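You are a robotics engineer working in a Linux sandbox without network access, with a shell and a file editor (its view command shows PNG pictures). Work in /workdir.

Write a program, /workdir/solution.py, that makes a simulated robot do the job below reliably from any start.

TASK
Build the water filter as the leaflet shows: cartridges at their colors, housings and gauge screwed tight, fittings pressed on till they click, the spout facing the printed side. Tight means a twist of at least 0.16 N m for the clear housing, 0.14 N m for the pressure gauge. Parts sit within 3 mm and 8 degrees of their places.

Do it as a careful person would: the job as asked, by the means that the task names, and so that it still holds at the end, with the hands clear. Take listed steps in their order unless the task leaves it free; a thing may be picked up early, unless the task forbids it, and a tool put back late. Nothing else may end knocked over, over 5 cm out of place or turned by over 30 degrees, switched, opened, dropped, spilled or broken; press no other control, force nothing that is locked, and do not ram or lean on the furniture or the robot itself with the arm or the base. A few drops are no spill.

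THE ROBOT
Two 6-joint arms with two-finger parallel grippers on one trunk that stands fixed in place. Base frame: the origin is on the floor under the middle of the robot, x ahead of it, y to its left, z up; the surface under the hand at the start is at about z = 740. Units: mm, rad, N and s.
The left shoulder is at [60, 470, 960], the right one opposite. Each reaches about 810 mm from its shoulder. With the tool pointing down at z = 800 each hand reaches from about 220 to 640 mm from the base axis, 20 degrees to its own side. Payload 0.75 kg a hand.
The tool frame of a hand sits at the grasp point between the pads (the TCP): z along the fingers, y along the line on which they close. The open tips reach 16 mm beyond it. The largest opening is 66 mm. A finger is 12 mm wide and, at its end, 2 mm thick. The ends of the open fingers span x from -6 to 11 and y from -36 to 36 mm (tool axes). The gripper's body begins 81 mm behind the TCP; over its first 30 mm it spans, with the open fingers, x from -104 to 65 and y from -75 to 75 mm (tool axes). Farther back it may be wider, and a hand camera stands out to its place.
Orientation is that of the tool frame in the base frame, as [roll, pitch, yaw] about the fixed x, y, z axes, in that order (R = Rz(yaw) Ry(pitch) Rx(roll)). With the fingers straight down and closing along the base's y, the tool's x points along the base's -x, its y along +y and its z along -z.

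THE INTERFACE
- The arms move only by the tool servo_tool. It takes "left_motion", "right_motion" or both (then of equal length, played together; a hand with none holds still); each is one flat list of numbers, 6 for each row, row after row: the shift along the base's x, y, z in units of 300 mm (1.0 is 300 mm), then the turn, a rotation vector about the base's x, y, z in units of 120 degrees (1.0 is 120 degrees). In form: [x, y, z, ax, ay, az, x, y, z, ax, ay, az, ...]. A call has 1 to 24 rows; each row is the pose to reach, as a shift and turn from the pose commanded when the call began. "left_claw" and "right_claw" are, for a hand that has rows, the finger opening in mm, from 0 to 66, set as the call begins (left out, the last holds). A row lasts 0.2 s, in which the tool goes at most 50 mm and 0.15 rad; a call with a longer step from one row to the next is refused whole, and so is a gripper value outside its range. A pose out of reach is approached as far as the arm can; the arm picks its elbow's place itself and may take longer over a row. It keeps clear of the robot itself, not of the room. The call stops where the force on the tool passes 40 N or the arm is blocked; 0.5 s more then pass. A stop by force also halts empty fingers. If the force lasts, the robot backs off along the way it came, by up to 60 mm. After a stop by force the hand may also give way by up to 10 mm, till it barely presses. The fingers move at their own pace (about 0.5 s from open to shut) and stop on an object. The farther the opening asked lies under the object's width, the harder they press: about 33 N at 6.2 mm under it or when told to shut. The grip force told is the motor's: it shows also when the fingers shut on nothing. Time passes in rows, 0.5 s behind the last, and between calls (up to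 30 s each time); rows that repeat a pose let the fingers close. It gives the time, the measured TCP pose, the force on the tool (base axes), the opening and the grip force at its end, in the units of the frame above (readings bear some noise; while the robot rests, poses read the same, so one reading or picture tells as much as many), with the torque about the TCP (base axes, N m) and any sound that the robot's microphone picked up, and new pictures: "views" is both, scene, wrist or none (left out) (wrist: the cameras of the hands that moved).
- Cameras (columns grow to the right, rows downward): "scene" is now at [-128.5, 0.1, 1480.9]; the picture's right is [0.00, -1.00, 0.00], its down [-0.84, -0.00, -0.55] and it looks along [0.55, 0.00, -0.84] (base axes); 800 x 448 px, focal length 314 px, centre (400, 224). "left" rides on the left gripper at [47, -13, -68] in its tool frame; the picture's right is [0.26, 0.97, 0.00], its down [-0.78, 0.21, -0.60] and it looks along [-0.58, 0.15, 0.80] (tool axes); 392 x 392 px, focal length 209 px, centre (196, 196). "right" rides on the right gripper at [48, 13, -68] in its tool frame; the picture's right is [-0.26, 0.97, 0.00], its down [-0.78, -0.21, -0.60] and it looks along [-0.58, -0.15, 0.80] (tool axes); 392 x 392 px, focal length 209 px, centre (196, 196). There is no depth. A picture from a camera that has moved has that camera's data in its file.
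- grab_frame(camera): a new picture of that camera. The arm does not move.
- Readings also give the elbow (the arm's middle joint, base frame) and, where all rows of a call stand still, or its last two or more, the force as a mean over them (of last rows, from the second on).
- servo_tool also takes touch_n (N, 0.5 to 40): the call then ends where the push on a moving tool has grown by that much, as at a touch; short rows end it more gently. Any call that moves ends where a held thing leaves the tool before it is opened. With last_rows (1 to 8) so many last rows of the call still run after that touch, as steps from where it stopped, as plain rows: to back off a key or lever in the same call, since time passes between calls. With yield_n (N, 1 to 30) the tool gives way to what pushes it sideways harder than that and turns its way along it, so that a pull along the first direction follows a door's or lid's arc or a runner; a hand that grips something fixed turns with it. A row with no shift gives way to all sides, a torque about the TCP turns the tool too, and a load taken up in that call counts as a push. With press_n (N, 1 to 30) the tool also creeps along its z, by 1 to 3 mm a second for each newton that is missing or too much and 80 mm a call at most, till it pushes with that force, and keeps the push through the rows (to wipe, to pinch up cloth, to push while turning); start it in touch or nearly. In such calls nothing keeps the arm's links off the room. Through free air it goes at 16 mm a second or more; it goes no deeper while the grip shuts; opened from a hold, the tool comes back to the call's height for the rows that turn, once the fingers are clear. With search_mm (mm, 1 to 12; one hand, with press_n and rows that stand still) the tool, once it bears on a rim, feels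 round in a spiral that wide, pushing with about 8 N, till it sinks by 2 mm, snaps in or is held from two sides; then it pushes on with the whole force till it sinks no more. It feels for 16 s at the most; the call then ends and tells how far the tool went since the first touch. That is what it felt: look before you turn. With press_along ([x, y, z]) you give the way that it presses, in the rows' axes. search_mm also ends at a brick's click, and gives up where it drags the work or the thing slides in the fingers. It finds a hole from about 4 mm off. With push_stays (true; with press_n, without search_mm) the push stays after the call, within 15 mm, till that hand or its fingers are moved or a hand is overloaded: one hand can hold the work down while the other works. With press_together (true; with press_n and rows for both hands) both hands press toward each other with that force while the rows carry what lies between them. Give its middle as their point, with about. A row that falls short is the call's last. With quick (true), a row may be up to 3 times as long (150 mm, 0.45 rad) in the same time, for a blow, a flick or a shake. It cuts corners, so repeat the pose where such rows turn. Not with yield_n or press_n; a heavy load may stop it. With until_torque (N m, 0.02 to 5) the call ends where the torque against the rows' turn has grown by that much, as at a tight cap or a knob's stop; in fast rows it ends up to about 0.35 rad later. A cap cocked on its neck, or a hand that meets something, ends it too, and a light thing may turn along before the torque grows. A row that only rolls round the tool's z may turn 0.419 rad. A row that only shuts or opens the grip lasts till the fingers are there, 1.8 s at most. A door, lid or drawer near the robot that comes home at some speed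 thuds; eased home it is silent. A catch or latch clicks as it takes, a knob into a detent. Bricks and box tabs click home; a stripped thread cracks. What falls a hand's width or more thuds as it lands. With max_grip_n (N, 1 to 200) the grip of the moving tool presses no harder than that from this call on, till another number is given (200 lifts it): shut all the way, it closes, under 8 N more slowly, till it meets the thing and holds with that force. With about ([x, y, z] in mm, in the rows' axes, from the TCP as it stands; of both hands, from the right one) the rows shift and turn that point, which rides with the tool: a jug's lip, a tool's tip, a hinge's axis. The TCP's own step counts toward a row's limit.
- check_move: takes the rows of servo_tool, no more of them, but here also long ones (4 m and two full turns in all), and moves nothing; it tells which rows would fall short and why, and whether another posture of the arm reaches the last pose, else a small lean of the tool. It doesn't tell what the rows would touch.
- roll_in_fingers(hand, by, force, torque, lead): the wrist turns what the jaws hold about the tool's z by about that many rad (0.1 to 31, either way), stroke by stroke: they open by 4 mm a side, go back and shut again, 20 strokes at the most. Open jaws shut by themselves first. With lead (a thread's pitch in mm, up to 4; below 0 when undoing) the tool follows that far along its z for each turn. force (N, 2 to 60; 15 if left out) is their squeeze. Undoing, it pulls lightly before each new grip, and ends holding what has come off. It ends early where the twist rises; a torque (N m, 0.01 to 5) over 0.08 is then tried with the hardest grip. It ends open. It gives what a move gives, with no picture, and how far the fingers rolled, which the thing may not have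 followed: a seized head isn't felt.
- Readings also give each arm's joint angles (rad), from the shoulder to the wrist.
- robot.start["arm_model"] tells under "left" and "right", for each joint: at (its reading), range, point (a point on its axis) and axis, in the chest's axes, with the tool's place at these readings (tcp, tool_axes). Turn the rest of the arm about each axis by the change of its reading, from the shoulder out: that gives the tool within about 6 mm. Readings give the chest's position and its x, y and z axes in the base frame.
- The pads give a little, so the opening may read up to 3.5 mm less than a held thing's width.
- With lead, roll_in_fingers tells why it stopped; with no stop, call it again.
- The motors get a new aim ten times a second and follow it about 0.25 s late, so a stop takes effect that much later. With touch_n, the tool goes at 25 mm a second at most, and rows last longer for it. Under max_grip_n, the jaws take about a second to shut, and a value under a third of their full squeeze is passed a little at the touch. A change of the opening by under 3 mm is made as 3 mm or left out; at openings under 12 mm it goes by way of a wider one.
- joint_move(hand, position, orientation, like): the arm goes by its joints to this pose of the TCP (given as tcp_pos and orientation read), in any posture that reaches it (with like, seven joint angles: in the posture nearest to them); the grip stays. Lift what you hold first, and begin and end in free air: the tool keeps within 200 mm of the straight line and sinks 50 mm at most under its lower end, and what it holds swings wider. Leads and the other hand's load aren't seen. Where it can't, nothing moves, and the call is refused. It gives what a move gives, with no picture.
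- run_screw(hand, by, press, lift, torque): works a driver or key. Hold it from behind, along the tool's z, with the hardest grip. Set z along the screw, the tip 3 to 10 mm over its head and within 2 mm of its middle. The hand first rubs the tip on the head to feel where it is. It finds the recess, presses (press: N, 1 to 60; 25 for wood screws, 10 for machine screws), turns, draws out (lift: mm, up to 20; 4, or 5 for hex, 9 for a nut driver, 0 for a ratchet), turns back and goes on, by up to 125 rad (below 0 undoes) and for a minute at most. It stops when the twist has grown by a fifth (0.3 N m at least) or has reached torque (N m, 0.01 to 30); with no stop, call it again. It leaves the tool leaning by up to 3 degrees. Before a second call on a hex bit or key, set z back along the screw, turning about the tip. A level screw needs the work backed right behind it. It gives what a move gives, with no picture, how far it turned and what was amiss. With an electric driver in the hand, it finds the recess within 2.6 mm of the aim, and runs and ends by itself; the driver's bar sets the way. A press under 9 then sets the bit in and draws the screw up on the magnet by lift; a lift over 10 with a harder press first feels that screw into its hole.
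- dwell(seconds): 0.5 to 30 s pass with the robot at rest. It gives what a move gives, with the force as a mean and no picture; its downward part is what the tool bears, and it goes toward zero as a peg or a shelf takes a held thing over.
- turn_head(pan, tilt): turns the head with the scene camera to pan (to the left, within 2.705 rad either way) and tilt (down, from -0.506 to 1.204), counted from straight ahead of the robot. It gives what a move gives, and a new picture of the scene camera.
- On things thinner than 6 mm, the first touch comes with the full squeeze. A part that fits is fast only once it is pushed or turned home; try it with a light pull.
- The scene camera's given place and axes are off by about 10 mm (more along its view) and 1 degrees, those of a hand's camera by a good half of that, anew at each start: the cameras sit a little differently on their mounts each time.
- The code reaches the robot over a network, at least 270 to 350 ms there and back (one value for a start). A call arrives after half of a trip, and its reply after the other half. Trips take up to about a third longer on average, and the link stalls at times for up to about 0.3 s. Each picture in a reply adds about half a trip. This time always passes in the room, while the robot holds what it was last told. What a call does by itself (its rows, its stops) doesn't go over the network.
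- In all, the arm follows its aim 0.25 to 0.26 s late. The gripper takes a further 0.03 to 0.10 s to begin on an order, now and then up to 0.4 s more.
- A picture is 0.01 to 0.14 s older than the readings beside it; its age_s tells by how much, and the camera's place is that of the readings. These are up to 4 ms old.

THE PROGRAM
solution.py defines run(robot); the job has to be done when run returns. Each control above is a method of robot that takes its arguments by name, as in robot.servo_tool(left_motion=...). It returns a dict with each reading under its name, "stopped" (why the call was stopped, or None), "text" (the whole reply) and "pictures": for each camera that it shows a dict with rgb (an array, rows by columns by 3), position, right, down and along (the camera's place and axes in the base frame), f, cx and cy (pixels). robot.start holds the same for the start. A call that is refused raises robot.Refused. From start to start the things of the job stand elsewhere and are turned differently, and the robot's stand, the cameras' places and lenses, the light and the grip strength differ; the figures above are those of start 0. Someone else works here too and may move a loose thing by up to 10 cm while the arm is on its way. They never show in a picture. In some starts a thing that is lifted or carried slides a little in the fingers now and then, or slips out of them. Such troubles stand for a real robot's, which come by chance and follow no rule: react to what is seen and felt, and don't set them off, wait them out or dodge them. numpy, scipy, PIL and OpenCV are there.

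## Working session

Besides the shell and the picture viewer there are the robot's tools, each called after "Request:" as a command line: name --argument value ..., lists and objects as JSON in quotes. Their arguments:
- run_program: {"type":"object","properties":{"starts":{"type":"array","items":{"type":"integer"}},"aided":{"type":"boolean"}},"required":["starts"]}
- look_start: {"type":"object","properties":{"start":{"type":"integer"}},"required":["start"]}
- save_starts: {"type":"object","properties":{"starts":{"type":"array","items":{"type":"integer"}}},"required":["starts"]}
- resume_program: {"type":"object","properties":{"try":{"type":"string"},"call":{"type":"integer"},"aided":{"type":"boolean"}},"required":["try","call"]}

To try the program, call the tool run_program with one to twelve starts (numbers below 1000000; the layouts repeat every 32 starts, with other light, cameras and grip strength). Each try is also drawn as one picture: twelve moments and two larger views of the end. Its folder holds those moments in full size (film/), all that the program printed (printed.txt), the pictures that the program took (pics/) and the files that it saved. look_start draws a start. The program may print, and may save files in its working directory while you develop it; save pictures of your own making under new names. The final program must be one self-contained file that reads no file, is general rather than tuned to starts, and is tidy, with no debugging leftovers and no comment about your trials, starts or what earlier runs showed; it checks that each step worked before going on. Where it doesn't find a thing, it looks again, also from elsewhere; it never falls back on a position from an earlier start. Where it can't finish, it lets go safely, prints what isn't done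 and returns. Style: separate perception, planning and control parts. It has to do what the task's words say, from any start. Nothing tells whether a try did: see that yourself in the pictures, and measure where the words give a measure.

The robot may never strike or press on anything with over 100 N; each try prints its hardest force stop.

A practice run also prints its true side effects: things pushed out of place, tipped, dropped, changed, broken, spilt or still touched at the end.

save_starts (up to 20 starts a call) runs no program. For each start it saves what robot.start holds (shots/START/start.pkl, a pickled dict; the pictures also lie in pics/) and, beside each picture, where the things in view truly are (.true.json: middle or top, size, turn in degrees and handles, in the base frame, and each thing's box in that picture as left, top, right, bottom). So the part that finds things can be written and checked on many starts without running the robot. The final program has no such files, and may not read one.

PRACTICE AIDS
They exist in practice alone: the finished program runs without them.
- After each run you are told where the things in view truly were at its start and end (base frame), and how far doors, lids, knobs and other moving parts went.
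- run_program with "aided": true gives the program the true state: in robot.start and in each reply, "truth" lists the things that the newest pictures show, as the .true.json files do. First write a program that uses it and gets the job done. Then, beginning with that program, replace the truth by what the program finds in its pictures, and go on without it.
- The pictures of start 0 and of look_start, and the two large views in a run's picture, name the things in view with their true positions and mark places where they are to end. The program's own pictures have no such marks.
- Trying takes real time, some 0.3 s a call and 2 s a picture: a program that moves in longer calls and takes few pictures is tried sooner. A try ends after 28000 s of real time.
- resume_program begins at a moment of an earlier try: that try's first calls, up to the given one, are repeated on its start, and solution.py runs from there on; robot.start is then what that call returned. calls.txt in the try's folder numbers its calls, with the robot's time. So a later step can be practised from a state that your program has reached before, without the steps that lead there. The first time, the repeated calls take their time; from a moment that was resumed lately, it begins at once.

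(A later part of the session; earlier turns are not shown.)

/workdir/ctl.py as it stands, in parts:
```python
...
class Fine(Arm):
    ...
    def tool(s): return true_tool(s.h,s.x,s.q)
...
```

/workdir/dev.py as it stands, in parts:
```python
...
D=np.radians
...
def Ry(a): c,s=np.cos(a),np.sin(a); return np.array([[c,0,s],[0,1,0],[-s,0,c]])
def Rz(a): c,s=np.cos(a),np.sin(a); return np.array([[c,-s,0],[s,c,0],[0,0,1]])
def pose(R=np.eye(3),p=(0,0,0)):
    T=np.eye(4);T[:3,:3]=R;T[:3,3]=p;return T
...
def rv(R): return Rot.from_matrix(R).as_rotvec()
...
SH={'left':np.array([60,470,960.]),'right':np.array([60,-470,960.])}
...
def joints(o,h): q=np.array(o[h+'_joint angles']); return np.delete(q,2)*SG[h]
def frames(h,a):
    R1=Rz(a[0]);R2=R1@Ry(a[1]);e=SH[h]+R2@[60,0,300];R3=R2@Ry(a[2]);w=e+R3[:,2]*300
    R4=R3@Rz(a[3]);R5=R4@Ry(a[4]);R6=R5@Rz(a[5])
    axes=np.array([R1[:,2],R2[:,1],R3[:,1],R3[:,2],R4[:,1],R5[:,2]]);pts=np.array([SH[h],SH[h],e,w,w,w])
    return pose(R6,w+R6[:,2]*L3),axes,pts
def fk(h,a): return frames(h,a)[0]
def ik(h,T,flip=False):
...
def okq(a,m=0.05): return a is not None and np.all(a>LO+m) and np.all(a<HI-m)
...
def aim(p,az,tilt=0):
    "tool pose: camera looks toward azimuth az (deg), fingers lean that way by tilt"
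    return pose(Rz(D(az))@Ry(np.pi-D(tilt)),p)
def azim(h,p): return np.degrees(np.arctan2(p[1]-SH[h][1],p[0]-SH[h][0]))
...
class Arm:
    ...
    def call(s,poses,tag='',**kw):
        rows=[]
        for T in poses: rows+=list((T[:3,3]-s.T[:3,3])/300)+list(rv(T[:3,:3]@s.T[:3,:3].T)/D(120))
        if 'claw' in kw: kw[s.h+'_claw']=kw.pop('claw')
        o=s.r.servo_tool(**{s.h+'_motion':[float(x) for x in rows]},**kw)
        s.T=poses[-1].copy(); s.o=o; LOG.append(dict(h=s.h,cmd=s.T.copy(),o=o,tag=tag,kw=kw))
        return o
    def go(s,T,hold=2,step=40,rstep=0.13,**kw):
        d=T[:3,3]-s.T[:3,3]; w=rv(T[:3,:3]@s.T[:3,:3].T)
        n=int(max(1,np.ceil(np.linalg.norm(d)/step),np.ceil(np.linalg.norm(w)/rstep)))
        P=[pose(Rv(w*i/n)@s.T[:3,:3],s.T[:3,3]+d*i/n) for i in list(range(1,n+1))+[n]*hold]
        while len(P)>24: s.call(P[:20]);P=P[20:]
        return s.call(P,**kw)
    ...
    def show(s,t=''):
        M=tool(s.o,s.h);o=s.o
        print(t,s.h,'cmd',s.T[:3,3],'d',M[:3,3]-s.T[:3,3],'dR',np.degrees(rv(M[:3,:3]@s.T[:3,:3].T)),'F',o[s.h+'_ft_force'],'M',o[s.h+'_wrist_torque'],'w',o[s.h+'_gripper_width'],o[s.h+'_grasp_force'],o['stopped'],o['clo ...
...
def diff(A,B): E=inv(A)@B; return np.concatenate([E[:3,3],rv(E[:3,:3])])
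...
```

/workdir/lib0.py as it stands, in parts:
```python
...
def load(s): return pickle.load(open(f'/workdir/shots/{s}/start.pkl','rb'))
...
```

Request:
run_program --starts '[0]' --aided true

```text
start 0: the program crashed; ended at 102 s after 87 calls; force stops 0; side effects: none; picture: runs/008_start0/film.png
truly, at the start (base frame, mm): filter base middle [432.0, 57.0, 775.0], turned -90.0 degrees; rubber seal middle [306.0, 459.0, 744.0], turned -147.0 degrees; white cartridge middle [601.0, 367.0, 785.0], turned 104.0 degrees; blue centering cap middle [289.0, 189.0, 748.0], turned -48.0 degrees; rubber seal middle [408.0, 413.0, 744.0], turned 44.0 degrees; black cartridge middle [635.0, 476.0, 785.0], turned 85.0 degrees; blue centering cap middle [351.0, 335.0, 748.0], turned -115.0 degrees; rubber seal middle [271.0, 365.0, 744.0], turned 120.0 degrees; orange cartridge middle [609.0, 170.0, 785.0], turned -153.0 degrees; blue centering cap middle [513.0, 328.0, 748.0], turned 21.0 degrees; inlet elbow middle [235.0, 102.0, 749.0], turned -106.0 degrees; red port cap middle [288.0, 48.0, 749.0], turned -126.0 degrees; green flow knob middle [309.0, -224.0, 751.0], turned -172.0 degrees; pressure gauge middle [396.0, -260.0, 756.0], turned 146.0 degrees; clear housing middle [599.0, -63.0, 768.0], turned 103.0 degrees; clear housing middle [666.0, -195.0, 768.0], turned -10.0 degrees
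truly, at the end (base frame, mm): filter base middle [432.0, 57.0, 775.0], turned -90.0 degrees; rubber seal middle [306.0, 459.0, 744.0], turned -147.0 degrees; white cartridge middle [601.0, 367.0, 785.0], turned 104.0 degrees; blue centering cap middle [289.0, 189.0, 748.0], turned -48.0 degrees; rubber seal middle [408.0, 413.0, 744.0], turned 44.0 degrees; black cartridge middle [635.0, 476.0, 785.0], turned 85.0 degrees; blue centering cap middle [351.0, 335.0, 748.0], turned -115.0 degrees; rubber seal middle [271.0, 365.0, 744.0], turned 120.0 degrees; orange cartridge middle [609.0, 170.0, 785.0], turned -153.0 degrees; blue centering cap middle [513.0, 328.0, 748.0], turned 21.0 degrees; inlet elbow middle [235.0, 102.0, 749.0], turned -106.0 degrees; red port cap middle [288.0, 48.0, 749.0], turned -126.0 degrees; green flow knob middle [309.0, -224.0, 751.0], turned -172.0 degrees; pressure gauge middle [396.0, -260.0, 756.0], turned 146.0 degrees; clear housing middle [599.0, -63.0, 768.0], turned 103.0 degrees; clear housing middle [666.0, -195.0, 768.0], turned -10.0 degrees
clock: 1.7
left_tcp_pos: [316.8, 158.5, 1034.8]
left_orientation: [3.135, -0.009, -3.141]
left_ft_force: [-0.1, -2.1, 1.3]
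left_wrist_torque: [0.09, 0.0, 0.0]
left_gripper_width: 66.0
left_grasp_force: 0.0
left_joint angles: [0.88, 0.159, 0.0, 1.452, 0.002, 1.541, 0.88]
left_elbow: [128.0, 387.9, 1246.9]
right_tcp_pos: [379.9, -199.3, 879.6]
right_orientation: [3.14, -0.007, -2.44]
right_ft_force: [1.6, 1.8, 5.0]
right_wrist_torque: [-0.25, 0.13, 0.03]
right_gripper_width: 66.0
right_grasp_force: 0.2
right_joint angles: [0.702, 0.344, 0.0, 1.724, 0.002, 1.082, -0.002]
right_elbow: [179.9, -369.0, 1223.0]
chest position: [-0.1, 0.0, 960.0]
chest axes: [[1.0, 0.0, 0.0], [0.0, 1.0, 0.0], [0.0, 0.0, 1.0]]
head pan, tilt: [0.002, 0.99]
Traceback (most recent call last):
  File "solution.py", line 15, in run
    A.go(up(A.T,150)); A.goq(aim([330,SH[h][1],1100],0))
                       ~~~~~^^^^^^^^^^^^^^^^^^^^^^^^^^^^
  File "/workdir/dev.py", line 60, in goq
    P=[fk(s.h,a0+(a1-a0)*i/n) for i in range(n+1)]
                  ~~^~~
TypeError: unsupported operand type(s) for -: 'float' and 'NoneType'
```

```bash
cd /workdir && cat > solution.py <<'EOF'
import sys; sys.path.insert(0,'/workdir')
from ctl import *
def jm(robot,h,T): return robot.joint_move(hand=h,position=[float(v) for v in T[:3,3]],orientation=[float(v) for v in Rot.from_matrix(T[:3,:3]).as_euler('xyz')])
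def run(robot):
    out=[]
    for h,p,t in(('right',[380,-200,880],0),('right',[400,-50,900],0),('left',[500,100,900],30)):
        A=Arm(robot,h); T=aim(p,azim(h,p),t)
        o=jm(robot,h,T); A.T=T.copy(); A.o=o; A.show('jm')
        c0=ik(h,T); rec=[(c0,ik(h,tool(o,h)),o['clock'],o[h+'_ft_force'])]
        seq=[0,0]+list(np.arange(1,11)*.3)+[3]*3+list(3-np.arange(1,15)*.3)+[-1.2]*3+[3,3,-2,-2,4,4,4.1,4.2,4.3,4.4,4.5]
        for d in seq:
            c=c0+D(d)*np.array([1,-1,1,1,1,1]); o=A.go(fk(h,c),hold=0)
            rec.append((c,ik(h,tool(o,h)),o['clock'],o[h+'_ft_force']))
        out.append(rec)
        for p in ([330,SH[h][1],1100],[400,SH[h][1]*.8,900],[400,SH[h][1]*.8,880],[405,SH[h][1]*.8,880],[405,SH[h][1]*.8+3,880],[330,SH[h][1],1100]):
            T=aim(p,0); A.o=jm(robot,h,T); A.T=T; A.show('jm')
    pickle.dump(out,open('sid.pkl','wb'))
EOF
```

```text
(no output)
```

Request:
run_program --starts '[0]' --aided true

```text
start 0: the program ran to its end; ended at 178 s after 150 calls; force stops 0; side effects: none; picture: runs/009_start0/film.png
truly, at the start (base frame, mm): filter base middle [432.0, 57.0, 775.0], turned -90.0 degrees; rubber seal middle [306.0, 459.0, 744.0], turned -147.0 degrees; white cartridge middle [601.0, 367.0, 785.0], turned 104.0 degrees; blue centering cap middle [289.0, 189.0, 748.0], turned -48.0 degrees; rubber seal middle [408.0, 413.0, 744.0], turned 44.0 degrees; black cartridge middle [635.0, 476.0, 785.0], turned 85.0 degrees; blue centering cap middle [351.0, 335.0, 748.0], turned -115.0 degrees; rubber seal middle [271.0, 365.0, 744.0], turned 120.0 degrees; orange cartridge middle [609.0, 170.0, 785.0], turned -153.0 degrees; blue centering cap middle [513.0, 328.0, 748.0], turned 21.0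 degrees; inlet elbow middle [235.0, 102.0, 749.0], turned -106.0 degrees; red port cap middle [288.0, 48.0, 749.0], turned -126.0 degrees; green flow knob middle [309.0, -224.0, 751.0], turned -172.0 degrees; pressure gauge middle [396.0, -260.0, 756.0], turned 146.0 degrees; clear housing middle [599.0, -63.0, 768.0], turned 103.0 degrees; clear housing middle [666.0, -195.0, 768.0], turned -10.0 degrees
truly, at the end (base frame, mm): filter base middle [432.0, 57.0, 775.0], turned -90.0 degrees; rubber seal middle [306.0, 459.0, 744.0], turned -147.0 degrees; white cartridge middle [601.0, 367.0, 785.0], turned 104.0 degrees; blue centering cap middle [289.0, 189.0, 748.0], turned -48.0 degrees; rubber seal middle [408.0, 413.0, 744.0], turned 44.0 degrees; black cartridge middle [635.0, 476.0, 785.0], turned 85.0 degrees; blue centering cap middle [351.0, 335.0, 748.0], turned -115.0 degrees; rubber seal middle [271.0, 365.0, 744.0], turned 120.0 degrees; orange cartridge middle [609.0, 170.0, 785.0], turned -153.0 degrees; blue centering cap middle [513.0, 328.0, 748.0], turned 21.0 degrees; inlet elbow middle [235.0, 102.0, 749.0], turned -106.0 degrees; red port cap middle [288.0, 48.0, 749.0], turned -126.0 degrees; green flow knob middle [309.0, -224.0, 751.0], turned -172.0 degrees; pressure gauge middle [396.0, -260.0, 756.0], turned 146.0 degrees; clear housing middle [599.0, -63.0, 768.0], turned 103.0 degrees; clear housing middle [666.0, -195.0, 768.0], turned -10.0 degrees
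 0.04] w 66.0 0.1 None 53.7
jm right cmd [ 400. -376.  880.] d [ 0.3 -0.4  0.3] dR [0.03 0.23 0.03] F [2.7, 0.7, 5.6] M [-0.04, 0.27, 0.0] w 66.0 0.0 None 54.9
jm right cmd [ 405. -376.  880.] d [-5.  -0.9 -3.9] dR [-0.09  0.8   0.02] F [-10.7, -2.5, 0.0] M [0.03, -0.07, -0.04] w 66.0 0.1 None 56.0
jm right cmd [ 405. -373.  880.] d [-3.9 -1.9 -3.8] dR [-0.09  0.69 -0.03] F [-11.5, -4.2, -0.6] M [0.09, -0.25, 0.01] w 66.0 0.1 None 57.1
jm right cmd [ 330. -470. 1100.] d [  1.7   0.8 -11.7] dR [-0.02  2.01 -0.09] F [0.5, 0.4, -7.9] M [0.0, -0.25, -0.03] w 66.0 0.1 None 59.0
jm right cmd [400. -50. 900.] d [-2.7 -4.4 -7.5] dR [-1.    0.86 -0.04] F [-13.3, -15.8, -1.7] M [-0.2, 0.24, -0.03] w 66.0 0.3 None 61.2
jm right cmd [ 330. -470. 1100.] d [ 4.5  1.8 -6.2] dR [0.02 0.97 0.21] F [11.0, 2.0, 5.5] M [0.09, -0.29, 0.03] w 66.0 0.0 None 111.8
jm right cmd [ 400. -376.  900.] d [ 0.2 -0.6  0.9] dR [-0.09  0.11 -0.09] F [1.9, -0.2, 5.7] M [-0.01, 0.25, -0.02] w 66.0 0.0 None 113.6
jm right cmd [ 400. -376.  880.] d [-0.1  0.   0.6] dR [-0.09  0.11 -0.09] F [2.8, 1.0, 6.1] M [-0.02, 0.33, -0.01] w 66.0 0.0 None 114.7
jm right cmd [ 405. -376.  880.] d [-5.1 -0.4 -3.7] dR [-0.32  0.69 -0.2 ] F [-11.3, -1.5, -0.2] M [0.03, -0.04, -0.08] w 66.0 0.1 None 115.8
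jm right cmd [ 405. -373.  880.] d [-4.4 -2.  -3.6] dR [-0.21  0.63 -0.09] F [-11.4, -3.7, -1.2] M [0.15, -0.17, 0.0] w 66.0 0.0 None 116.9
jm right cmd [ 330. -470. 1100.] d [  1.8   0.9 -11.3] dR [-0.2   1.89 -0.2 ] F [0.9, 0.8, -7.1] M [0.02, -0.31, 0.0] w 66.0 0.2 None 118.8
jm left cmd [500. 100. 900.] d [-2.2 -0.4 -2.5] dR [ 0.18  0.34 -0.18] F [1.9, -2.4, 5.4] M [0.23, 0.18, 0.03] w 66.0 0.0 None 120.8
jm left cmd [ 330.  470. 1100.] d [ 5.2 -0.6 -6.8] dR [ 0.04  1.32 -0.49] F [11.7, -0.3, 5.3] M [0.08, -0.24, 0.0] w 66.0 0.0 None 170.9
jm left cmd [400. 376. 900.] d [-0.2  1.7  0.5] dR [ 0.02  0.29 -0.09] F [1.8, 0.9, 5.6] M [0.14, 0.21, -0.03] w 66.0 0.0 None 172.8
jm left cmd [400. 376. 880.] d [0.1 1.4 0.5] dR [ 0.02  0.23 -0.09] F [2.0, -0.8, 5.3] M [0.14, 0.25, -0.04] w 66.0 0.1 None 173.9
jm left cmd [405. 376. 880.] d [-4.5  1.2 -3.6] dR [ 0.21  0.8  -0.09] F [-11.5, 2.3, -0.1] M [0.06, -0.1, -0.01] w 66.0 0.2 None 175.1
jm left cmd [405. 379. 880.] d [-3.5  0.5 -3.4] dR [ 0.09  0.69 -0.21] F [-9.6, 1.6, -0.6] M [0.03, -0.25, -0.04] w 66.0 0.2 None 176.2
jm left cmd [ 330.  470. 1100.] d [  2.4  -1.  -11.4] dR [-0.09  2.12 -0.2 ] F [1.1, -2.0, -6.7] M [-0.03, -0.24, 0.04] w 66.0 0.1 None 178.0
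```

```bash
cd /workdir && python3 -c "
from dev import *
out=pickle.load(open('runs/009_start0/sid.pkl','rb'))
for rec in out[:1]+out[2:]:
    c0=rec[0][0];print()
    for c,q,t,F in rec: print('%5.1f %5.1f'%(t,np.degrees(c-c0)[0]),np.degrees(q-c0),np.degrees(c-q))
"
```

```text
  1.7   0.0 [ 0.03  0.29 -0.3   0.1   0.42 -0.17] [-0.03 -0.29  0.3  -0.1  -0.42  0.17]
  2.7   0.0 [ 0.06  0.28 -0.21  0.1   0.33 -0.2 ] [-0.06 -0.28  0.21 -0.1  -0.33  0.2 ]
  3.8   0.0 [ 0.05  0.34 -0.24  0.1   0.41 -0.21] [-0.05 -0.34  0.24 -0.1  -0.41  0.21]
  4.9   0.3 [0.22 0.31 0.11 0.11 0.39 0.41] [ 0.08 -0.61  0.19  0.19 -0.09 -0.11]
  6.0   0.6 [0.46 0.28 0.91 0.32 0.3  0.44] [ 0.14 -0.88 -0.31  0.28  0.3   0.16]
  7.2   0.9 [0.72 0.32 1.04 1.06 0.64 0.69] [ 0.18 -1.22 -0.14 -0.16  0.26  0.21]
  8.3   1.2 [1.07 0.23 1.46 1.09 0.87 1.04] [ 0.13 -1.43 -0.26  0.11  0.33  0.16]
  9.4   1.5 [1.36 0.28 1.65 1.39 1.36 1.25] [ 0.14 -1.78 -0.15  0.11  0.14  0.25]
 10.5   1.8 [1.61 0.25 1.82 1.76 1.49 1.68] [ 0.19 -2.05 -0.02  0.04  0.31  0.12]
 11.6   2.1 [ 2.04 -0.02  2.    1.81  2.08  2.1 ] [ 0.06 -2.08  0.1   0.29  0.02  0.  ]
 12.7   2.4 [ 2.21 -0.35  2.54  2.18  2.01  2.44] [ 0.19 -2.05 -0.14  0.22  0.39 -0.04]
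 13.8   2.7 [ 2.56 -0.59  2.8   2.67  2.25  2.52] [ 0.14 -2.11 -0.1   0.03  0.45  0.18]
 14.9   3.0 [ 3.02 -0.85  3.08  2.6   2.62  3.03] [-0.02 -2.15 -0.08  0.4   0.38 -0.03]
 16.1   3.0 [ 3.04 -0.91  3.09  2.6   2.78  2.94] [-0.04 -2.09 -0.09  0.4   0.22  0.06]
 17.1   3.0 [ 3.08 -0.9   3.1   2.6   2.77  2.98] [-0.08 -2.1  -0.1   0.4   0.23  0.02]
 18.2   3.0 [ 3.08 -0.93  3.13  2.6   2.77  2.98] [-0.08 -2.07 -0.13  0.4   0.23  0.02]
 19.3   2.7 [ 2.77 -1.01  3.14  2.7   2.84  2.63] [-0.07 -1.69 -0.44  0.   -0.14  0.07]
 20.3   2.4 [ 2.61 -1.04  3.14  2.42  2.48  2.7 ] [-0.21 -1.36 -0.74 -0.02 -0.08 -0.3 ]
 21.5   2.1 [ 2.11 -1.02  3.06  2.3   2.16  2.3 ] [-0.01 -1.08 -0.96 -0.2  -0.06 -0.2 ]
 22.6   1.8 [ 1.82 -1.01  2.95  2.02  1.6   1.66] [-0.02 -0.79 -1.15 -0.22  0.2   0.14]
 23.7   1.5 [ 1.63 -1.04  2.39  1.59  1.58  1.67] [-0.13 -0.46 -0.89 -0.09 -0.08 -0.17]
 24.8   1.2 [ 1.36 -1.01  2.11  1.43  1.27  1.57] [-0.16 -0.19 -0.91 -0.23 -0.07 -0.37]
 25.9   0.9 [ 1.12 -0.77  1.72  0.87  1.05  1.07] [-0.22 -0.13 -0.82  0.03 -0.15 -0.17]
 26.9   0.6 [ 0.65 -0.28  1.19  0.85  0.97  0.62] [-0.05 -0.32 -0.59 -0.25 -0.37 -0.02]
 28.0   0.3 [0.54 0.06 0.87 0.25 0.68 0.55] [-0.24 -0.36 -0.57  0.05 -0.38 -0.25]
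 29.1   0.0 [0.2  0.32 0.5  0.05 0.27 0.37] [-0.2  -0.32 -0.5  -0.05 -0.27 -0.37]
 30.3  -0.3 [-0.15  0.59  0.19 -0.11  0.32 -0.37] [-0.15 -0.29 -0.49 -0.19 -0.62  0.07]
 31.4  -0.6 [-0.52  0.7   0.09 -0.37 -0.39 -0.49] [-0.08 -0.1  -0.69 -0.23 -0.21 -0.11]
 32.6  -0.9 [-0.79  1.   -0.17 -0.89 -0.95 -0.91] [-0.11 -0.1  -0.73 -0.01  0.05  0.01]
 33.7  -1.2 [-1.09  1.32 -0.46 -1.03 -0.89 -1.03] [-0.11 -0.12 -0.74 -0.17 -0.31 -0.17]
 34.8  -1.2 [-1.08  1.32 -0.47 -1.09 -0.98 -0.99] [-0.12 -0.12 -0.73 -0.11 -0.22 -0.21]
 35.8  -1.2 [-1.12  1.35 -0.59 -1.09 -0.9  -1.03] [-0.08 -0.15 -0.61 -0.11 -0.3  -0.17]
 36.9  -1.2 [-1.14  1.39 -0.68 -1.09 -0.85 -1.05] [-0.06 -0.19 -0.52 -0.11 -0.35 -0.15]
 38.2   3.0 [ 2.93 -0.94  2.84  2.68  2.55  2.79] [ 0.07 -2.06  0.16  0.32  0.45  0.21]
 39.3   3.0 [ 3.2  -1.07  2.99  2.77  2.91  3.43] [-0.2  -1.93  0.01  0.23  0.09 -0.43]
 40.6  -2.0 [-1.72  2.36 -1.06 -1.94 -1.89 -1.7 ] [-0.28 -0.36 -0.94 -0.06 -0.11 -0.3 ]
 41.8  -2.0 [-1.79  2.49 -1.26 -2.06 -1.93 -1.76] [-0.21 -0.49 -0.74  0.06 -0.07 -0.24]
 43.4   4.0 [ 3.91 -1.82  3.72  3.73  4.02  4.19] [ 0.09 -2.18  0.28  0.27 -0.02 -0.19]
 44.5   4.0 [ 3.88 -1.92  3.92  3.79  4.04  4.02] [ 0.12 -2.08  0.08  0.21 -0.04 -0.02]
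 45.6   4.1 [ 3.99 -2.12  4.14  3.73  4.02  4.09] [ 0.11 -1.98 -0.04  0.37  0.08  0.01]
 46.7   4.2 [ 4.14 -2.21  4.25  4.01  4.09  4.13] [ 0.06 -1.99 -0.05  0.19  0.11  0.07]
 47.8   4.3 [ 4.2  -2.25  4.26  4.01  4.18  4.08] [ 0.1  -2.05  0.04  0.29  0.12  0.22]
 48.9   4.4 [ 4.37 -2.45  4.52  4.03  4.11  4.23] [ 0.03 -1.95 -0.12  0.37  0.29  0.17]
 49.9   4.5 [ 4.37 -2.5   4.56  4.34  4.2   4.51] [ 0.13 -2.   -0.06  0.16  0.3  -0.01]

120.8   0.0 [-0.14  0.09  0.22 -0.15  0.06  0.12] [ 0.14 -0.09 -0.22  0.15 -0.06 -0.12]
121.9   0.0 [-0.11  0.14  0.29 -0.27 -0.05  0.34] [ 0.11 -0.14 -0.29  0.27  0.05 -0.34]
123.0   0.0 [-0.09  0.15  0.36 -0.29 -0.13  0.37] [ 0.09 -0.15 -0.36  0.29  0.13 -0.37]
124.1   0.3 [ 0.14  0.14  0.78 -0.17 -0.13  0.48] [ 0.16 -0.44 -0.48  0.47  0.43 -0.18]
125.2   0.6 [0.55 0.2  0.78 0.05 0.31 1.01] [ 0.05 -0.8  -0.18  0.55  0.29 -0.41]
126.3   0.9 [0.78 0.18 1.43 0.52 0.3  1.2 ] [ 0.12 -1.08 -0.53  0.38  0.6  -0.3 ]
127.4   1.2 [1.03 0.21 1.43 0.89 1.05 1.3 ] [ 0.17 -1.41 -0.23  0.31  0.15 -0.1 ]
128.5   1.5 [1.33 0.23 1.72 1.22 1.13 1.47] [ 0.17 -1.73 -0.22  0.28  0.37  0.03]
129.6   1.8 [1.65 0.22 1.96 1.68 1.27 1.6 ] [ 0.15 -2.02 -0.16  0.12  0.53  0.2 ]
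130.7   2.1 [1.96 0.15 2.16 1.9  2.1  1.86] [ 0.14 -2.25 -0.06  0.2   0.    0.24]
131.7   2.4 [2.29 0.08 2.78 2.1  2.03 2.12] [ 0.11 -2.48 -0.38  0.3   0.37  0.28]
132.8   2.7 [2.66 0.02 2.73 2.25 2.66 2.99] [ 0.04 -2.72 -0.03  0.45  0.04 -0.29]
133.9   3.0 [ 2.85 -0.4   3.04  2.6   2.91  3.02] [ 0.15 -2.6  -0.04  0.4   0.09 -0.02]
135.0   3.0 [ 2.88 -0.44  3.09  2.58  2.9   3.06] [ 0.12 -2.56 -0.09  0.42  0.1  -0.06]
136.1   3.0 [ 2.88 -0.47  3.1   2.59  3.03  3.07] [ 0.12 -2.53 -0.1   0.41 -0.03 -0.07]
137.2   3.0 [ 2.89 -0.49  3.11  2.58  3.04  3.08] [ 0.11 -2.51 -0.11  0.42 -0.04 -0.08]
138.5   2.7 [ 2.79 -0.54  3.15  2.69  2.54  2.87] [-0.09 -2.16 -0.45  0.01  0.16 -0.17]
139.6   2.4 [ 2.59 -0.55  3.12  2.56  2.59  2.79] [-0.19 -1.85 -0.72 -0.16 -0.19 -0.39]
140.7   2.1 [ 2.38 -0.55  2.98  1.93  2.33  2.7 ] [-0.28 -1.55 -0.88  0.17 -0.23 -0.6 ]
141.8   1.8 [ 1.98 -0.58  2.61  2.13  2.17  2.05] [-0.18 -1.22 -0.81 -0.33 -0.37 -0.25]
142.8   1.5 [ 1.74 -0.54  2.1   1.44  2.05  2.09] [-0.24 -0.96 -0.6   0.06 -0.55 -0.59]
143.9   1.2 [ 1.43 -0.54  2.06  1.27  1.44  1.57] [-0.23 -0.66 -0.86 -0.07 -0.24 -0.37]
145.0   0.9 [ 1.14 -0.52  1.47  0.83  1.4   1.39] [-0.24 -0.38 -0.57  0.07 -0.5  -0.49]
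146.1   0.6 [ 0.94 -0.37  1.36  0.3   0.92  1.42] [-0.34 -0.23 -0.76  0.3  -0.32 -0.82]
147.2   0.3 [ 0.49 -0.17  1.17  0.36  0.41  0.22] [-0.19 -0.13 -0.87 -0.06 -0.11  0.08]
148.3   0.0 [ 0.1   0.15  0.93  0.63  0.22 -0.29] [-0.1  -0.15 -0.93 -0.63 -0.22  0.29]
149.4  -0.3 [-0.19  0.46  0.62 -0.03 -0.3  -0.62] [-0.11 -0.16 -0.92 -0.27  0.    0.32]
150.4  -0.6 [-0.54  0.85  0.28 -0.12 -0.35 -0.86] [-0.06 -0.25 -0.88 -0.48 -0.25  0.26]
151.5  -0.9 [-0.87  1.1   0.13 -0.24 -0.75 -1.14] [-0.03 -0.2  -1.03 -0.66 -0.15  0.24]
152.8  -1.2 [-1.06  1.46 -0.57 -0.94 -0.72 -1.23] [-0.14 -0.26 -0.63 -0.26 -0.48  0.03]
153.8  -1.2 [-1.12  1.41 -0.47 -0.89 -1.01 -1.32] [-0.08 -0.21 -0.73 -0.31 -0.19  0.12]
155.0  -1.2 [-1.14  1.44 -0.51 -0.87 -0.99 -1.35] [-0.06 -0.24 -0.69 -0.33 -0.21  0.15]
156.0  -1.2 [-1.15  1.47 -0.57 -0.86 -0.96 -1.37] [-0.05 -0.27 -0.63 -0.34 -0.24  0.17]
157.3   3.0 [ 2.91 -0.51  3.2   2.47  2.58  2.99] [ 0.09 -2.49 -0.2   0.53  0.42  0.01]
158.4   3.0 [ 2.98 -0.65  3.36  2.55  2.78  3.12] [ 0.02 -2.35 -0.36  0.45  0.22 -0.12]
159.6  -2.0 [-1.59  1.99 -1.07 -2.29 -1.32 -1.02] [-0.41  0.01 -0.93  0.29 -0.68 -0.98]
160.7  -2.0 [-1.72  2.24 -1.27 -2.11 -1.55 -1.42] [-0.28 -0.24 -0.73  0.11 -0.45 -0.58]
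162.3   4.0 [ 3.94 -1.72  4.37  3.71  3.73  4.14] [ 0.06 -2.28 -0.37  0.29  0.27 -0.14]
163.4   4.0 [ 3.98 -1.75  4.43  3.72  3.8   4.27] [ 0.02 -2.25 -0.43  0.28  0.2  -0.27]
164.4   4.1 [ 4.05 -1.77  4.41  3.85  3.95  4.15] [ 0.05 -2.33 -0.31  0.25  0.15 -0.05]
165.5   4.2 [ 4.23 -1.93  4.53  3.76  4.08  4.5 ] [-0.03 -2.27 -0.33  0.44  0.12 -0.3 ]
166.6   4.3 [ 4.3  -2.    4.6   3.93  4.51  4.64] [-0.   -2.3  -0.3   0.37 -0.21 -0.34]
167.7   4.4 [ 4.37 -2.03  4.6   3.89  4.53  4.74] [ 0.03 -2.37 -0.2   0.51 -0.13 -0.34]
168.8   4.5 [ 4.55 -1.99  4.54  3.89  4.52  5.01] [-0.05 -2.51 -0.04  0.61 -0.02 -0.51]
```

```bash
cd /workdir && cat > solution.py <<'EOF'
import sys; sys.path.insert(0,'/workdir')
from ctl import *
def jm(robot,h,T): return robot.joint_move(hand=h,position=[float(v) for v in T[:3,3]],orientation=[float(v) for v in Rot.from_matrix(T[:3,:3]).as_euler('xyz')])
def run(robot):
    rng=np.random.default_rng(int(robot.start['left_tcp_pos'][0]*10)); out=[]; C={}
    for h in SH:
        T=aim([330,SH[h][1]*.8,1000],0); o=jm(robot,h,T); C[h]=ik(h,T)
    def go(N):
        n=1
        while True:
            P={h:[fk(h,C[h]+(N[h]-C[h])*i/n) for i in range(n+1)] for h in SH}
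            if all(np.linalg.norm(A[:3,3]-B[:3,3])<45 and np.linalg.norm(rv(A[:3,:3]@B[:3,:3].T))<0.14 for h in SH for A,B in zip(P[h],P[h][1:])): break
            n+=1
        i=0
        while i<n:
            j=min(n,i+22); kw={h+'_motion':[float(x) for T in P[h][i+1:j+1]+[P[h][j]] for x in list((T[:3,3]-P[h][i][:3,3])/300)+list(rv(T[:3,:3]@P[h][i][:3,:3].T)/D(120))] for h in SH}
            o=robot.servo_tool(**kw); i=j
            if o['stopped']: print(o['stopped']); raise SystemExit
        for h in SH: out.append((h,N[h],ik(h,tool(o,h)),o[h+'_ft_force'],o[h+'_wrist_torque'],joints(o,h))); C[h]=N[h]
    for k in range(30):
        N={}
        for h in SH:
            while True:
                r=rng.uniform(250,680); az=rng.uniform(-20,28)*(1 if h=='right' else -1); p=SH[h]+[r*np.cos(D(az)),r*np.sin(D(az)),rng.uniform(20,130)]
                q=ik(h,aim(p,az+rng.uniform(-40,40),rng.uniform(-10,60))@pose(Rz(rng.uniform(-1.5,1.5))))
                if okq(q,.15) and q[2]>.75 and q[4]>.3 and abs(q[3])<1.3: break
            N[h]=q
        go(N)
        s={h:rng.choice([-1,1],6) for h in SH}
        go({h:N[h]+s[h]*D(3.5) for h in SH}); go({h:N[h]-s[h]*D(.5) for h in SH})
    pickle.dump(out,open('sid.pkl','wb'))
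EOF
```

```text
(no output)
```

Request:
run_program --starts '[1,2,3]' --aided true

```text
start 1: the program ran to its end; ended at 206 s after 93 calls; force stops 0; side effects: none; picture: runs/010_start1/film.png
truly, at the start (base frame, mm): filter base middle [479.0, -22.0, 775.0], turned 90.0 degrees; rubber seal middle [359.0, 66.0, 744.0], turned -109.0 degrees; white cartridge middle [670.0, 235.0, 785.0], turned -91.0 degrees; blue centering cap middle [622.0, 14.0, 748.0], turned 171.0 degrees; rubber seal middle [412.0, 159.0, 744.0], turned -4.0 degrees; black cartridge middle [638.0, 517.0, 785.0], turned -148.0 degrees; blue centering cap middle [506.0, 291.0, 748.0], turned 7.0 degrees; rubber seal middle [359.0, 215.0, 744.0], turned 110.0 degrees; orange cartridge middle [526.0, 219.0, 785.0], turned 51.0 degrees; blue centering cap middle [630.0, 370.0, 748.0], turned 87.0 degrees; inlet elbow middle [341.0, -77.0, 749.0], turned 48.0 degrees; red port cap middle [455.0, -232.0, 749.0], turned -111.0 degrees; green flow knob middle [346.0, 2.0, 751.0], turned 5.0 degrees; pressure gauge middle [579.0, -228.0, 756.0], turned 129.0 degrees; clear housing middle [633.0, -126.0, 768.0], turned 176.0 degrees; clear housing middle [728.0, -257.0, 768.0], turned -133.0 degrees
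truly, at the end (base frame, mm): filter base middle [479.0, -22.0, 775.0], turned 90.0 degrees; rubber seal middle [359.0, 66.0, 744.0], turned -109.0 degrees; white cartridge middle [670.0, 235.0, 785.0], turned -91.0 degrees; blue centering cap middle [622.0, 14.0, 748.0], turned 171.0 degrees; rubber seal middle [412.0, 159.0, 744.0], turned -4.0 degrees; black cartridge middle [638.0, 517.0, 785.0], turned -148.0 degrees; blue centering cap middle [506.0, 291.0, 748.0], turned 7.0 degrees; rubber seal middle [359.0, 215.0, 744.0], turned 110.0 degrees; orange cartridge middle [526.0, 219.0, 785.0], turned 51.0 degrees; blue centering cap middle [630.0, 370.0, 748.0], turned 87.0 degrees; inlet elbow middle [341.0, -77.0, 749.0], turned 48.0 degrees; red port cap middle [455.0, -232.0, 749.0], turned -111.0 degrees; green flow knob middle [346.0, 2.0, 751.0], turned 5.0 degrees; pressure gauge middle [579.0, -228.0, 756.0], turned 129.0 degrees; clear housing middle [633.0, -126.0, 768.0], turned 176.0 degrees; clear housing middle [728.0, -257.0, 768.0], turned -133.0 degrees

start 2: the program ran to its end; ended at 207 s after 95 calls; force stops 0; side effects: none; picture: runs/010_start2/film.png
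truly, at the start (base frame, mm): filter base middle [483.0, 32.0, 775.0], turned -11.0 degrees; rubber seal middle [337.0, 189.0, 744.0], turned 138.0 degrees; white cartridge middle [437.0, 535.0, 785.0], turned 54.0 degrees; blue centering cap middle [479.0, 275.0, 748.0], turned 50.0 degrees; rubber seal middle [399.0, 189.0, 744.0], turned 178.0 degrees; black cartridge middle [661.0, 556.0, 785.0], turned -9.0 degrees; blue centering cap middle [363.0, 299.0, 748.0], turned 68.0 degrees; rubber seal middle [547.0, 668.0, 744.0], turned 33.0 degrees; orange cartridge middle [619.0, 349.0, 785.0], turned 136.0 degrees; blue centering cap middle [323.0, 569.0, 748.0], turned -141.0 degrees; inlet elbow middle [459.0, 207.0, 749.0], turned -16.0 degrees; red port cap middle [292.0, -270.0, 749.0], turned -154.0 degrees; green flow knob middle [323.0, -192.0, 751.0], turned -170.0 degrees; pressure gauge middle [435.0, -111.0, 756.0], turned -16.0 degrees; clear housing middle [706.0, -150.0, 768.0], turned 137.0 degrees; clear housing middle [545.0, -154.0, 768.0], turned -75.0 degrees
truly, at the end (base frame, mm): filter base middle [483.0, 32.0, 775.0], turned -11.0 degrees; rubber seal middle [337.0, 189.0, 744.0], turned 138.0 degrees; white cartridge middle [437.0, 535.0, 785.0], turned 54.0 degrees; blue centering cap middle [479.0, 275.0, 748.0], turned 50.0 degrees; rubber seal middle [399.0, 189.0, 744.0], turned 178.0 degrees; black cartridge middle [661.0, 556.0, 785.0], turned -9.0 degrees; blue centering cap middle [363.0, 299.0, 748.0], turned 68.0 degrees; rubber seal middle [547.0, 668.0, 744.0], turned 33.0 degrees; orange cartridge middle [619.0, 349.0, 785.0], turned 136.0 degrees; blue centering cap middle [323.0, 569.0, 748.0], turned -141.0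 degrees; inlet elbow middle [459.0, 207.0, 749.0], turned -16.0 degrees; red port cap middle [292.0, -270.0, 749.0], turned -154.0 degrees; green flow knob middle [323.0, -192.0, 751.0], turned -170.0 degrees; pressure gauge middle [435.0, -111.0, 756.0], turned -16.0 degrees; clear housing middle [706.0, -150.0, 768.0], turned 137.0 degrees; clear housing middle [545.0, -154.0, 768.0], turned -75.0 degrees

start 3: the program ran to its end; ended at 203 s after 95 calls; force stops 0; side effects: none; picture: runs/010_start3/film.png
truly, at the start (base frame, mm): filter base middle [429.0, -41.0, 775.0], turned 175.0 degrees; rubber seal middle [589.0, 182.0, 744.0], turned -179.0 degrees; white cartridge middle [389.0, 231.0, 785.0], turned -54.0 degrees; blue centering cap middle [269.0, 103.0, 748.0], turned 14.0 degrees; rubber seal middle [426.0, 349.0, 744.0], turned -48.0 degrees; black cartridge middle [266.0, 304.0, 785.0], turned 88.0 degrees; blue centering cap middle [523.0, 255.0, 748.0], turned -27.0 degrees; rubber seal middle [272.0, 230.0, 744.0], turned 73.0 degrees; orange cartridge middle [497.0, 165.0, 785.0], turned -12.0 degrees; blue centering cap middle [518.0, 345.0, 748.0], turned -41.0 degrees; inlet elbow middle [361.0, -155.0, 749.0], turned -10.0 degrees; red port cap middle [245.0, -256.0, 749.0], turned 28.0 degrees; green flow knob middle [288.0, -187.0, 751.0], turned -142.0 degrees; pressure gauge middle [502.0, -337.0, 756.0], turned -65.0 degrees; clear housing middle [554.0, -209.0, 768.0], turned 50.0 degrees; clear housing middle [651.0, -329.0, 768.0], turned -170.0 degrees
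truly, at the end (base frame, mm): filter base middle [429.0, -41.0, 775.0], turned 175.0 degrees; rubber seal middle [589.0, 182.0, 744.0], turned -179.0 degrees; white cartridge middle [389.0, 231.0, 785.0], turned -54.0 degrees; blue centering cap middle [269.0, 103.0, 748.0], turned 14.0 degrees; rubber seal middle [426.0, 349.0, 744.0], turned -48.0 degrees; black cartridge middle [266.0, 304.0, 785.0], turned 88.0 degrees; blue centering cap middle [523.0, 255.0, 748.0], turned -27.0 degrees; rubber seal middle [272.0, 230.0, 744.0], turned 73.0 degrees; orange cartridge middle [497.0, 165.0, 785.0], turned -12.0 degrees; blue centering cap middle [518.0, 345.0, 748.0], turned -41.0 degrees; inlet elbow middle [361.0, -155.0, 749.0], turned -10.0 degrees; red port cap middle [245.0, -256.0, 749.0], turned 28.0 degrees; green flow knob middle [288.0, -187.0, 751.0], turned -142.0 degrees; pressure gauge middle [502.0, -337.0, 756.0], turned -65.0 degrees; clear housing middle [554.0, -209.0, 768.0], turned 50.0 degrees; clear housing middle [651.0, -329.0, 768.0], turned -170.0 degrees
```

```bash
cd /workdir && cat > fric.py <<'EOF'
from dev import *
def grav(h,q):
    T,ax,pt=frames(h,q); s,e,w=pt[0],pt[2],pt[3]; Rt=T[:3,:3]
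    R2=Rz(q[0])@Ry(q[1])
    M=[(0.79,s+R2@[20,0,227],1),(0.74,e+(w-e)*.62,2),(0.115,w+Rt[:,2]*45,4),(0.75,w+Rt@[-10,0,100],5)]
    return np.array([sum(ax[j]@np.cross(p-pt[j],[0,0,-9.81*m]) for m,p,l in M if l>=j)/1000 for j in range(6)])
if __name__=='__main__':
  for st in(1,2,3):
    out=pickle.load(open(f'runs/010_start{st}/sid.pkl','rb'))
    for h in SH:
        L=[o for o in out if o[0]==h]; c=np.array([o[1] for o in L]); q=np.array([o[2] for o in L]); G=np.array([grav(h,a) for a in q])[1:]
        s=np.sign(np.diff(q,axis=0)); e=np.degrees(c-q)[1:]; big=np.abs(np.diff(q,axis=0))>D(.5)
        txt=''
        for j in range(6):
            m=big[:,j]; X=np.stack([s[:,j],s[:,j]*np.abs(G[:,j]),G[:,j],np.ones(len(s))],1)[m]
            if j in(0,5): X[:,1:3]=0
            b=np.linalg.lstsq(X,e[m,j],rcond=None)[0]; txt+=f' |{b} {np.std(e[m,j]-X@b):.2f}'
        print(st,h[0],txt)
  print(G.min(0),G.max(0))
EOF
python3 fric.py
```

```text
1 l  |[0.16 0.   0.   0.01] 0.17 |[ 0.58  0.08 -0.17 -0.2 ] 0.20 |[ 0.29  0.04  0.1  -0.79] 0.33 |[ 0.14  0.17 -0.59 -0.03] 0.22 |[ 0.24 -0.09 -0.41  0.06] 0.24 |[0.22 0.   0.   0.02] 0.29
1 r  |[ 0.15  0.    0.   -0.13] 0.17 |[ 0.53  0.08 -0.15 -0.19] 0.21 |[-0.78  0.31 -0.03 -0.28] 0.31 |[ 0.1  -0.1  -0.62  0.13] 0.23 |[ 0.24 -0.09 -0.23  0.01] 0.27 |[ 0.2   0.    0.   -0.16] 0.30
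2 l  |[ 0.16  0.    0.   -0.04] 0.14 |[ 0.48  0.08 -0.16 -0.12] 0.12 |[ 0.88 -0.11 -0.06 -0.2 ] 0.18 |[ 0.12  0.03 -0.29 -0.06] 0.28 |[ 0.18 -0.03 -0.36  0.07] 0.20 |[ 0.24  0.    0.   -0.  ] 0.34
2 r  |[ 0.18  0.    0.   -0.04] 0.10 |[ 0.53  0.09 -0.16 -0.18] 0.14 |[ 0.35  0.03 -0.16  0.25] 0.29 |[ 0.16  0.   -0.65  0.03] 0.18 |[ 0.28  0.04 -0.21  0.01] 0.20 |[ 0.19  0.    0.   -0.01] 0.23
3 l  |[ 0.14  0.    0.   -0.05] 0.24 |[ 0.51  0.07 -0.18 -0.06] 0.24 |[-0.    0.1  -0.51  1.84] 0.35 |[ 0.2  -0.04 -0.85 -0.03] 0.24 |[ 0.3  -0.15  0.02 -0.13] 0.29 |[ 0.17  0.    0.   -0.05] 0.36
3 r  |[0.16 0.   0.   0.05] 0.23 |[ 0.42  0.08 -0.16 -0.23] 0.27 |[ 1.83 -0.34  0.22 -1.19] 0.37 |[ 0.17 -0.01 -0.47 -0.05] 0.26 |[ 0.15  0.04 -0.56  0.05] 0.29 |[0.21 0.   0.   0.07] 0.35
[ 0.    0.35  3.65 -0.48 -0.12 -0.05] [0.   8.87 4.54 0.39 0.69 0.05]
```

```bash
cd /workdir && cat > solution.py <<'EOF'
import sys; sys.path.insert(0,'/workdir')
from ctl import *
def jm(robot,h,T): return robot.joint_move(hand=h,position=[float(v) for v in T[:3,3]],orientation=[float(v) for v in Rot.from_matrix(T[:3,:3]).as_euler('xyz')])
def run(robot):
    h='right';A=Arm(robot,h); p=[400,-200,900]; T=aim(p,azim(h,p)); o=jm(robot,h,T); A.T=T.copy(); c=ik(h,T); q0=ik(h,tool(o,h)); f=open('t.txt','w')
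    for tag,d,n,rows in(('zero',[0]*6,4,1),('j1 .02',[.02,0,0,0,0,0],7,1),('j1 .1',[.1,0,0,0,0,0],7,1),('j1 .5',[.5,0,0,0,0,0],6,1),('zero',[0]*6,3,1),('all .03',[.03]*6,10,1),('all .3/10',[.3]*6,7,10),('zero10',[0]*6,3,10)):
        for i in range(n):
            P=[fk(h,c+D(d)*k/rows) for k in range(1,rows+1)]; c=c+D(d); o=A.call(P); q=ik(h,tool(o,h))
            print('%-9s'%tag,o['clock'],np.degrees(q-q0),np.degrees(c-q),file=f); q0=q
EOF
```

```text
(no output)
```

Request:
run_program --starts '[3]' --aided true

```text
start 3: the program ran to its end; ended at 69 s after 48 calls; force stops 0; side effects: none; picture: runs/011_start3/film.png
truly, at the start (base frame, mm): filter base middle [429.0, -41.0, 775.0], turned 175.0 degrees; rubber seal middle [589.0, 182.0, 744.0], turned -179.0 degrees; white cartridge middle [389.0, 231.0, 785.0], turned -54.0 degrees; blue centering cap middle [269.0, 103.0, 748.0], turned 14.0 degrees; rubber seal middle [426.0, 349.0, 744.0], turned -48.0 degrees; black cartridge middle [266.0, 304.0, 785.0], turned 88.0 degrees; blue centering cap middle [523.0, 255.0, 748.0], turned -27.0 degrees; rubber seal middle [272.0, 230.0, 744.0], turned 73.0 degrees; orange cartridge middle [497.0, 165.0, 785.0], turned -12.0 degrees; blue centering cap middle [518.0, 345.0, 748.0], turned -41.0 degrees; inlet elbow middle [361.0, -155.0, 749.0], turned -10.0 degrees; red port cap middle [245.0, -256.0, 749.0], turned 28.0 degrees; green flow knob middle [288.0, -187.0, 751.0], turned -142.0 degrees; pressure gauge middle [502.0, -337.0, 756.0], turned -65.0 degrees; clear housing middle [554.0, -209.0, 768.0], turned 50.0 degrees; clear housing middle [651.0, -329.0, 768.0], turned -170.0 degrees
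truly, at the end (base frame, mm): filter base middle [429.0, -41.0, 775.0], turned 175.0 degrees; rubber seal middle [589.0, 182.0, 744.0], turned -179.0 degrees; white cartridge middle [389.0, 231.0, 785.0], turned -54.0 degrees; blue centering cap middle [269.0, 103.0, 748.0], turned 14.0 degrees; rubber seal middle [426.0, 349.0, 744.0], turned -48.0 degrees; black cartridge middle [266.0, 304.0, 785.0], turned 88.0 degrees; blue centering cap middle [523.0, 255.0, 748.0], turned -27.0 degrees; rubber seal middle [272.0, 230.0, 744.0], turned 73.0 degrees; orange cartridge middle [497.0, 165.0, 785.0], turned -12.0 degrees; blue centering cap middle [518.0, 345.0, 748.0], turned -41.0 degrees; inlet elbow middle [361.0, -155.0, 749.0], turned -10.0 degrees; red port cap middle [245.0, -256.0, 749.0], turned 28.0 degrees; green flow knob middle [288.0, -187.0, 751.0], turned -142.0 degrees; pressure gauge middle [502.0, -337.0, 756.0], turned -65.0 degrees; clear housing middle [554.0, -209.0, 768.0], turned 50.0 degrees; clear housing middle [651.0, -329.0, 768.0], turned -170.0 degrees
```

```bash
cd /workdir && cat runs/011_start3/t.txt
```

```text
zero      2.6 [-0.03 -0.02  0.68 -0.   -0.77 -0.43] [-0.13 -0.32 -0.3  -0.04  0.23 -0.15]
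zero      3.6 [ 0.01 -0.01  0.05 -0.07 -0.05  0.15] [-0.14 -0.32 -0.35  0.03  0.27 -0.3 ]
zero      4.7 [-0.01  0.07 -0.08  0.    0.13 -0.01] [-0.13 -0.38 -0.27  0.03  0.14 -0.29]
zero      5.8 [-0.   -0.01  0.06 -0.   -0.05 -0.  ] [-0.13 -0.38 -0.33  0.03  0.19 -0.29]
j1 .02    6.8 [-0.02  0.03 -0.03 -0.   -0.   -0.02] [-0.1  -0.41 -0.29  0.03  0.19 -0.28]
j1 .02    7.8 [-0.01 -0.    0.03 -0.   -0.02 -0.01] [-0.06 -0.41 -0.32  0.03  0.21 -0.27]
j1 .02    8.8 [-0.01  0.07 -0.08  0.    0.12 -0.01] [-0.03 -0.48 -0.24  0.03  0.09 -0.25]
j1 .02    9.9 [-0.   -0.01  0.06 -0.   -0.05 -0.  ] [-0.01 -0.47 -0.3   0.03  0.14 -0.25]
j1 .02    11.0 [-0.   -0.03  0.09 -0.   -0.06 -0.  ] [ 0.01 -0.44 -0.39  0.03  0.2  -0.25]
j1 .02    12.0 [ 0.    0.01  0.01 -0.   -0.02  0.  ] [ 0.03 -0.45 -0.4   0.03  0.22 -0.25]
j1 .02    13.0 [ 0.    0.02  0.02 -0.   -0.03  0.  ] [ 0.05 -0.46 -0.42  0.03  0.25 -0.25]
j1 .1     14.1 [ 0.1   0.03 -0.08  0.07  0.06 -0.11] [ 0.06 -0.49 -0.33 -0.04  0.19 -0.14]
j1 .1     15.2 [ 0.21 -0.06  0.12 -0.07 -0.12  0.12] [-0.05 -0.43 -0.45  0.03  0.31 -0.26]
j1 .1     16.2 [ 0.04  0.    0.02  0.   -0.02  0.04] [ 0.01 -0.43 -0.47  0.03  0.33 -0.3 ]
j1 .1     17.3 [ 0.    0.06 -0.08  0.01  0.13 -0.12] [ 0.11 -0.49 -0.39  0.02  0.2  -0.19]
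j1 .1     18.3 [ 0.11  0.   -0.02 -0.    0.02 -0.  ] [ 0.09 -0.49 -0.37  0.02  0.18 -0.19]
j1 .1     19.4 [ 0.01  0.02 -0.01  0.   -0.01  0.01] [ 0.18 -0.51 -0.36  0.02  0.19 -0.2 ]
j1 .1     20.4 [ 0.1   0.05 -0.06  0.05  0.12  0.02] [ 0.19 -0.56 -0.31 -0.03  0.07 -0.22]
j1 .5     21.4 [ 0.66 -0.03  0.05 -0.05 -0.02  0.05] [ 0.03 -0.53 -0.36  0.02  0.08 -0.27]
j1 .5     22.4 [ 0.4   0.04 -0.04 -0.    0.23 -0.12] [ 0.13 -0.57 -0.32  0.02 -0.15 -0.15]
j1 .5     23.5 [ 0.32  0.04 -0.08  0.25 -0.07 -0.06] [ 0.3  -0.61 -0.24 -0.23 -0.07 -0.09]
j1 .5     24.5 [ 0.69  0.   -0.   -0.26  0.17  0.11] [ 0.11 -0.61 -0.24  0.03 -0.24 -0.19]
j1 .5     25.6 [ 0.36 -0.07  0.12  0.06 -0.21 -0.06] [ 0.25 -0.53 -0.35 -0.03 -0.03 -0.13]
j1 .5     26.6 [ 0.53  0.05 -0.03 -0.05  0.1  -0.02] [ 0.23 -0.58 -0.32  0.02 -0.13 -0.1 ]
zero      27.8 [ 0.01  0.06 -0.05  0.13 -0.01 -0.05] [ 0.22 -0.64 -0.27 -0.1  -0.12 -0.06]
zero      28.8 [ 0.01 -0.    0.03  0.   -0.02  0.01] [ 0.21 -0.64 -0.29 -0.1  -0.1  -0.07]
zero      29.9 [ 0.01 -0.    0.03  0.   -0.02  0.01] [ 0.2  -0.63 -0.32 -0.1  -0.08 -0.08]
all .03   30.9 [ 0.   -0.02  0.05 -0.   -0.03 -0.11] [ 0.23 -0.59 -0.34 -0.07 -0.02  0.07]
all .03   32.0 [-0.   -0.01  0.06  0.   -0.05 -0.  ] [ 0.26 -0.55 -0.37 -0.04  0.06  0.1 ]
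all .03   33.0 [0.06 0.   0.02 0.   0.04 0.06] [ 0.23 -0.52 -0.35 -0.01  0.05  0.07]
all .03   34.1 [ 0.14  0.03  0.02  0.   -0.05  0.14] [ 0.12 -0.52 -0.34  0.02  0.13 -0.04]
all .03   35.1 [ 0.01 -0.    0.03  0.   -0.02  0.01] [ 0.14 -0.48 -0.34  0.05  0.19 -0.02]
all .03   36.2 [-0.   -0.02  0.05  0.   -0.03 -0.  ] [ 0.17 -0.44 -0.36  0.08  0.25  0.01]
all .03   37.2 [ 0.16  0.03 -0.03  0.    0.11  0.16] [ 0.04 -0.44 -0.3   0.1   0.17 -0.12]
all .03   38.2 [-0.02 -0.01  0.16 -0.   -0.09 -0.02] [ 0.1  -0.4  -0.43  0.13  0.29 -0.06]
all .03   39.3 [ 0.05 -0.03  0.07  0.   -0.04  0.04] [ 0.08 -0.34 -0.47  0.16  0.36 -0.08]
all .03   40.3 [ 0.02  0.04 -0.06  0.25  0.13 -0.08] [ 0.09 -0.35 -0.38 -0.06  0.26  0.03]
all .3/10 43.2 [0.32 0.24 0.08 0.01 0.43 0.2 ] [ 0.07 -0.29 -0.16  0.23  0.13  0.12]
all .3/10 46.0 [0.2  0.21 0.21 0.33 0.37 0.13] [ 0.16 -0.2  -0.07  0.19  0.06  0.29]
all .3/10 48.8 [0.43 0.42 0.25 0.25 0.01 0.62] [ 0.03 -0.32 -0.02  0.25  0.35 -0.03]
all .3/10 51.7 [0.19 0.16 0.61 0.29 0.25 0.03] [ 0.14 -0.18 -0.33  0.26  0.4   0.25]
all .3/10 54.6 [0.37 0.36 0.08 0.14 0.52 0.43] [ 0.07 -0.25 -0.11  0.42  0.18  0.11]
all .3/10 57.4 [0.2  0.39 0.23 0.47 0.34 0.32] [ 0.17 -0.33 -0.03  0.25  0.14  0.1 ]
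all .3/10 60.3 [0.33 0.21 0.43 0.27 0.15 0.23] [ 0.14 -0.24 -0.16  0.28  0.29  0.17]
zero10    63.1 [ 0.02  0.02  0.24  0.   -0.15 -0.05] [ 0.12 -0.26 -0.41  0.28  0.44  0.22]
zero10    65.9 [ 0.04  0.01  0.1   0.01 -0.05  0.03] [ 0.09 -0.27 -0.5   0.27  0.49  0.19]
zero10    68.8 [0.02 0.05 0.04 0.01 0.02 0.01] [ 0.07 -0.32 -0.55  0.26  0.47  0.17]
```

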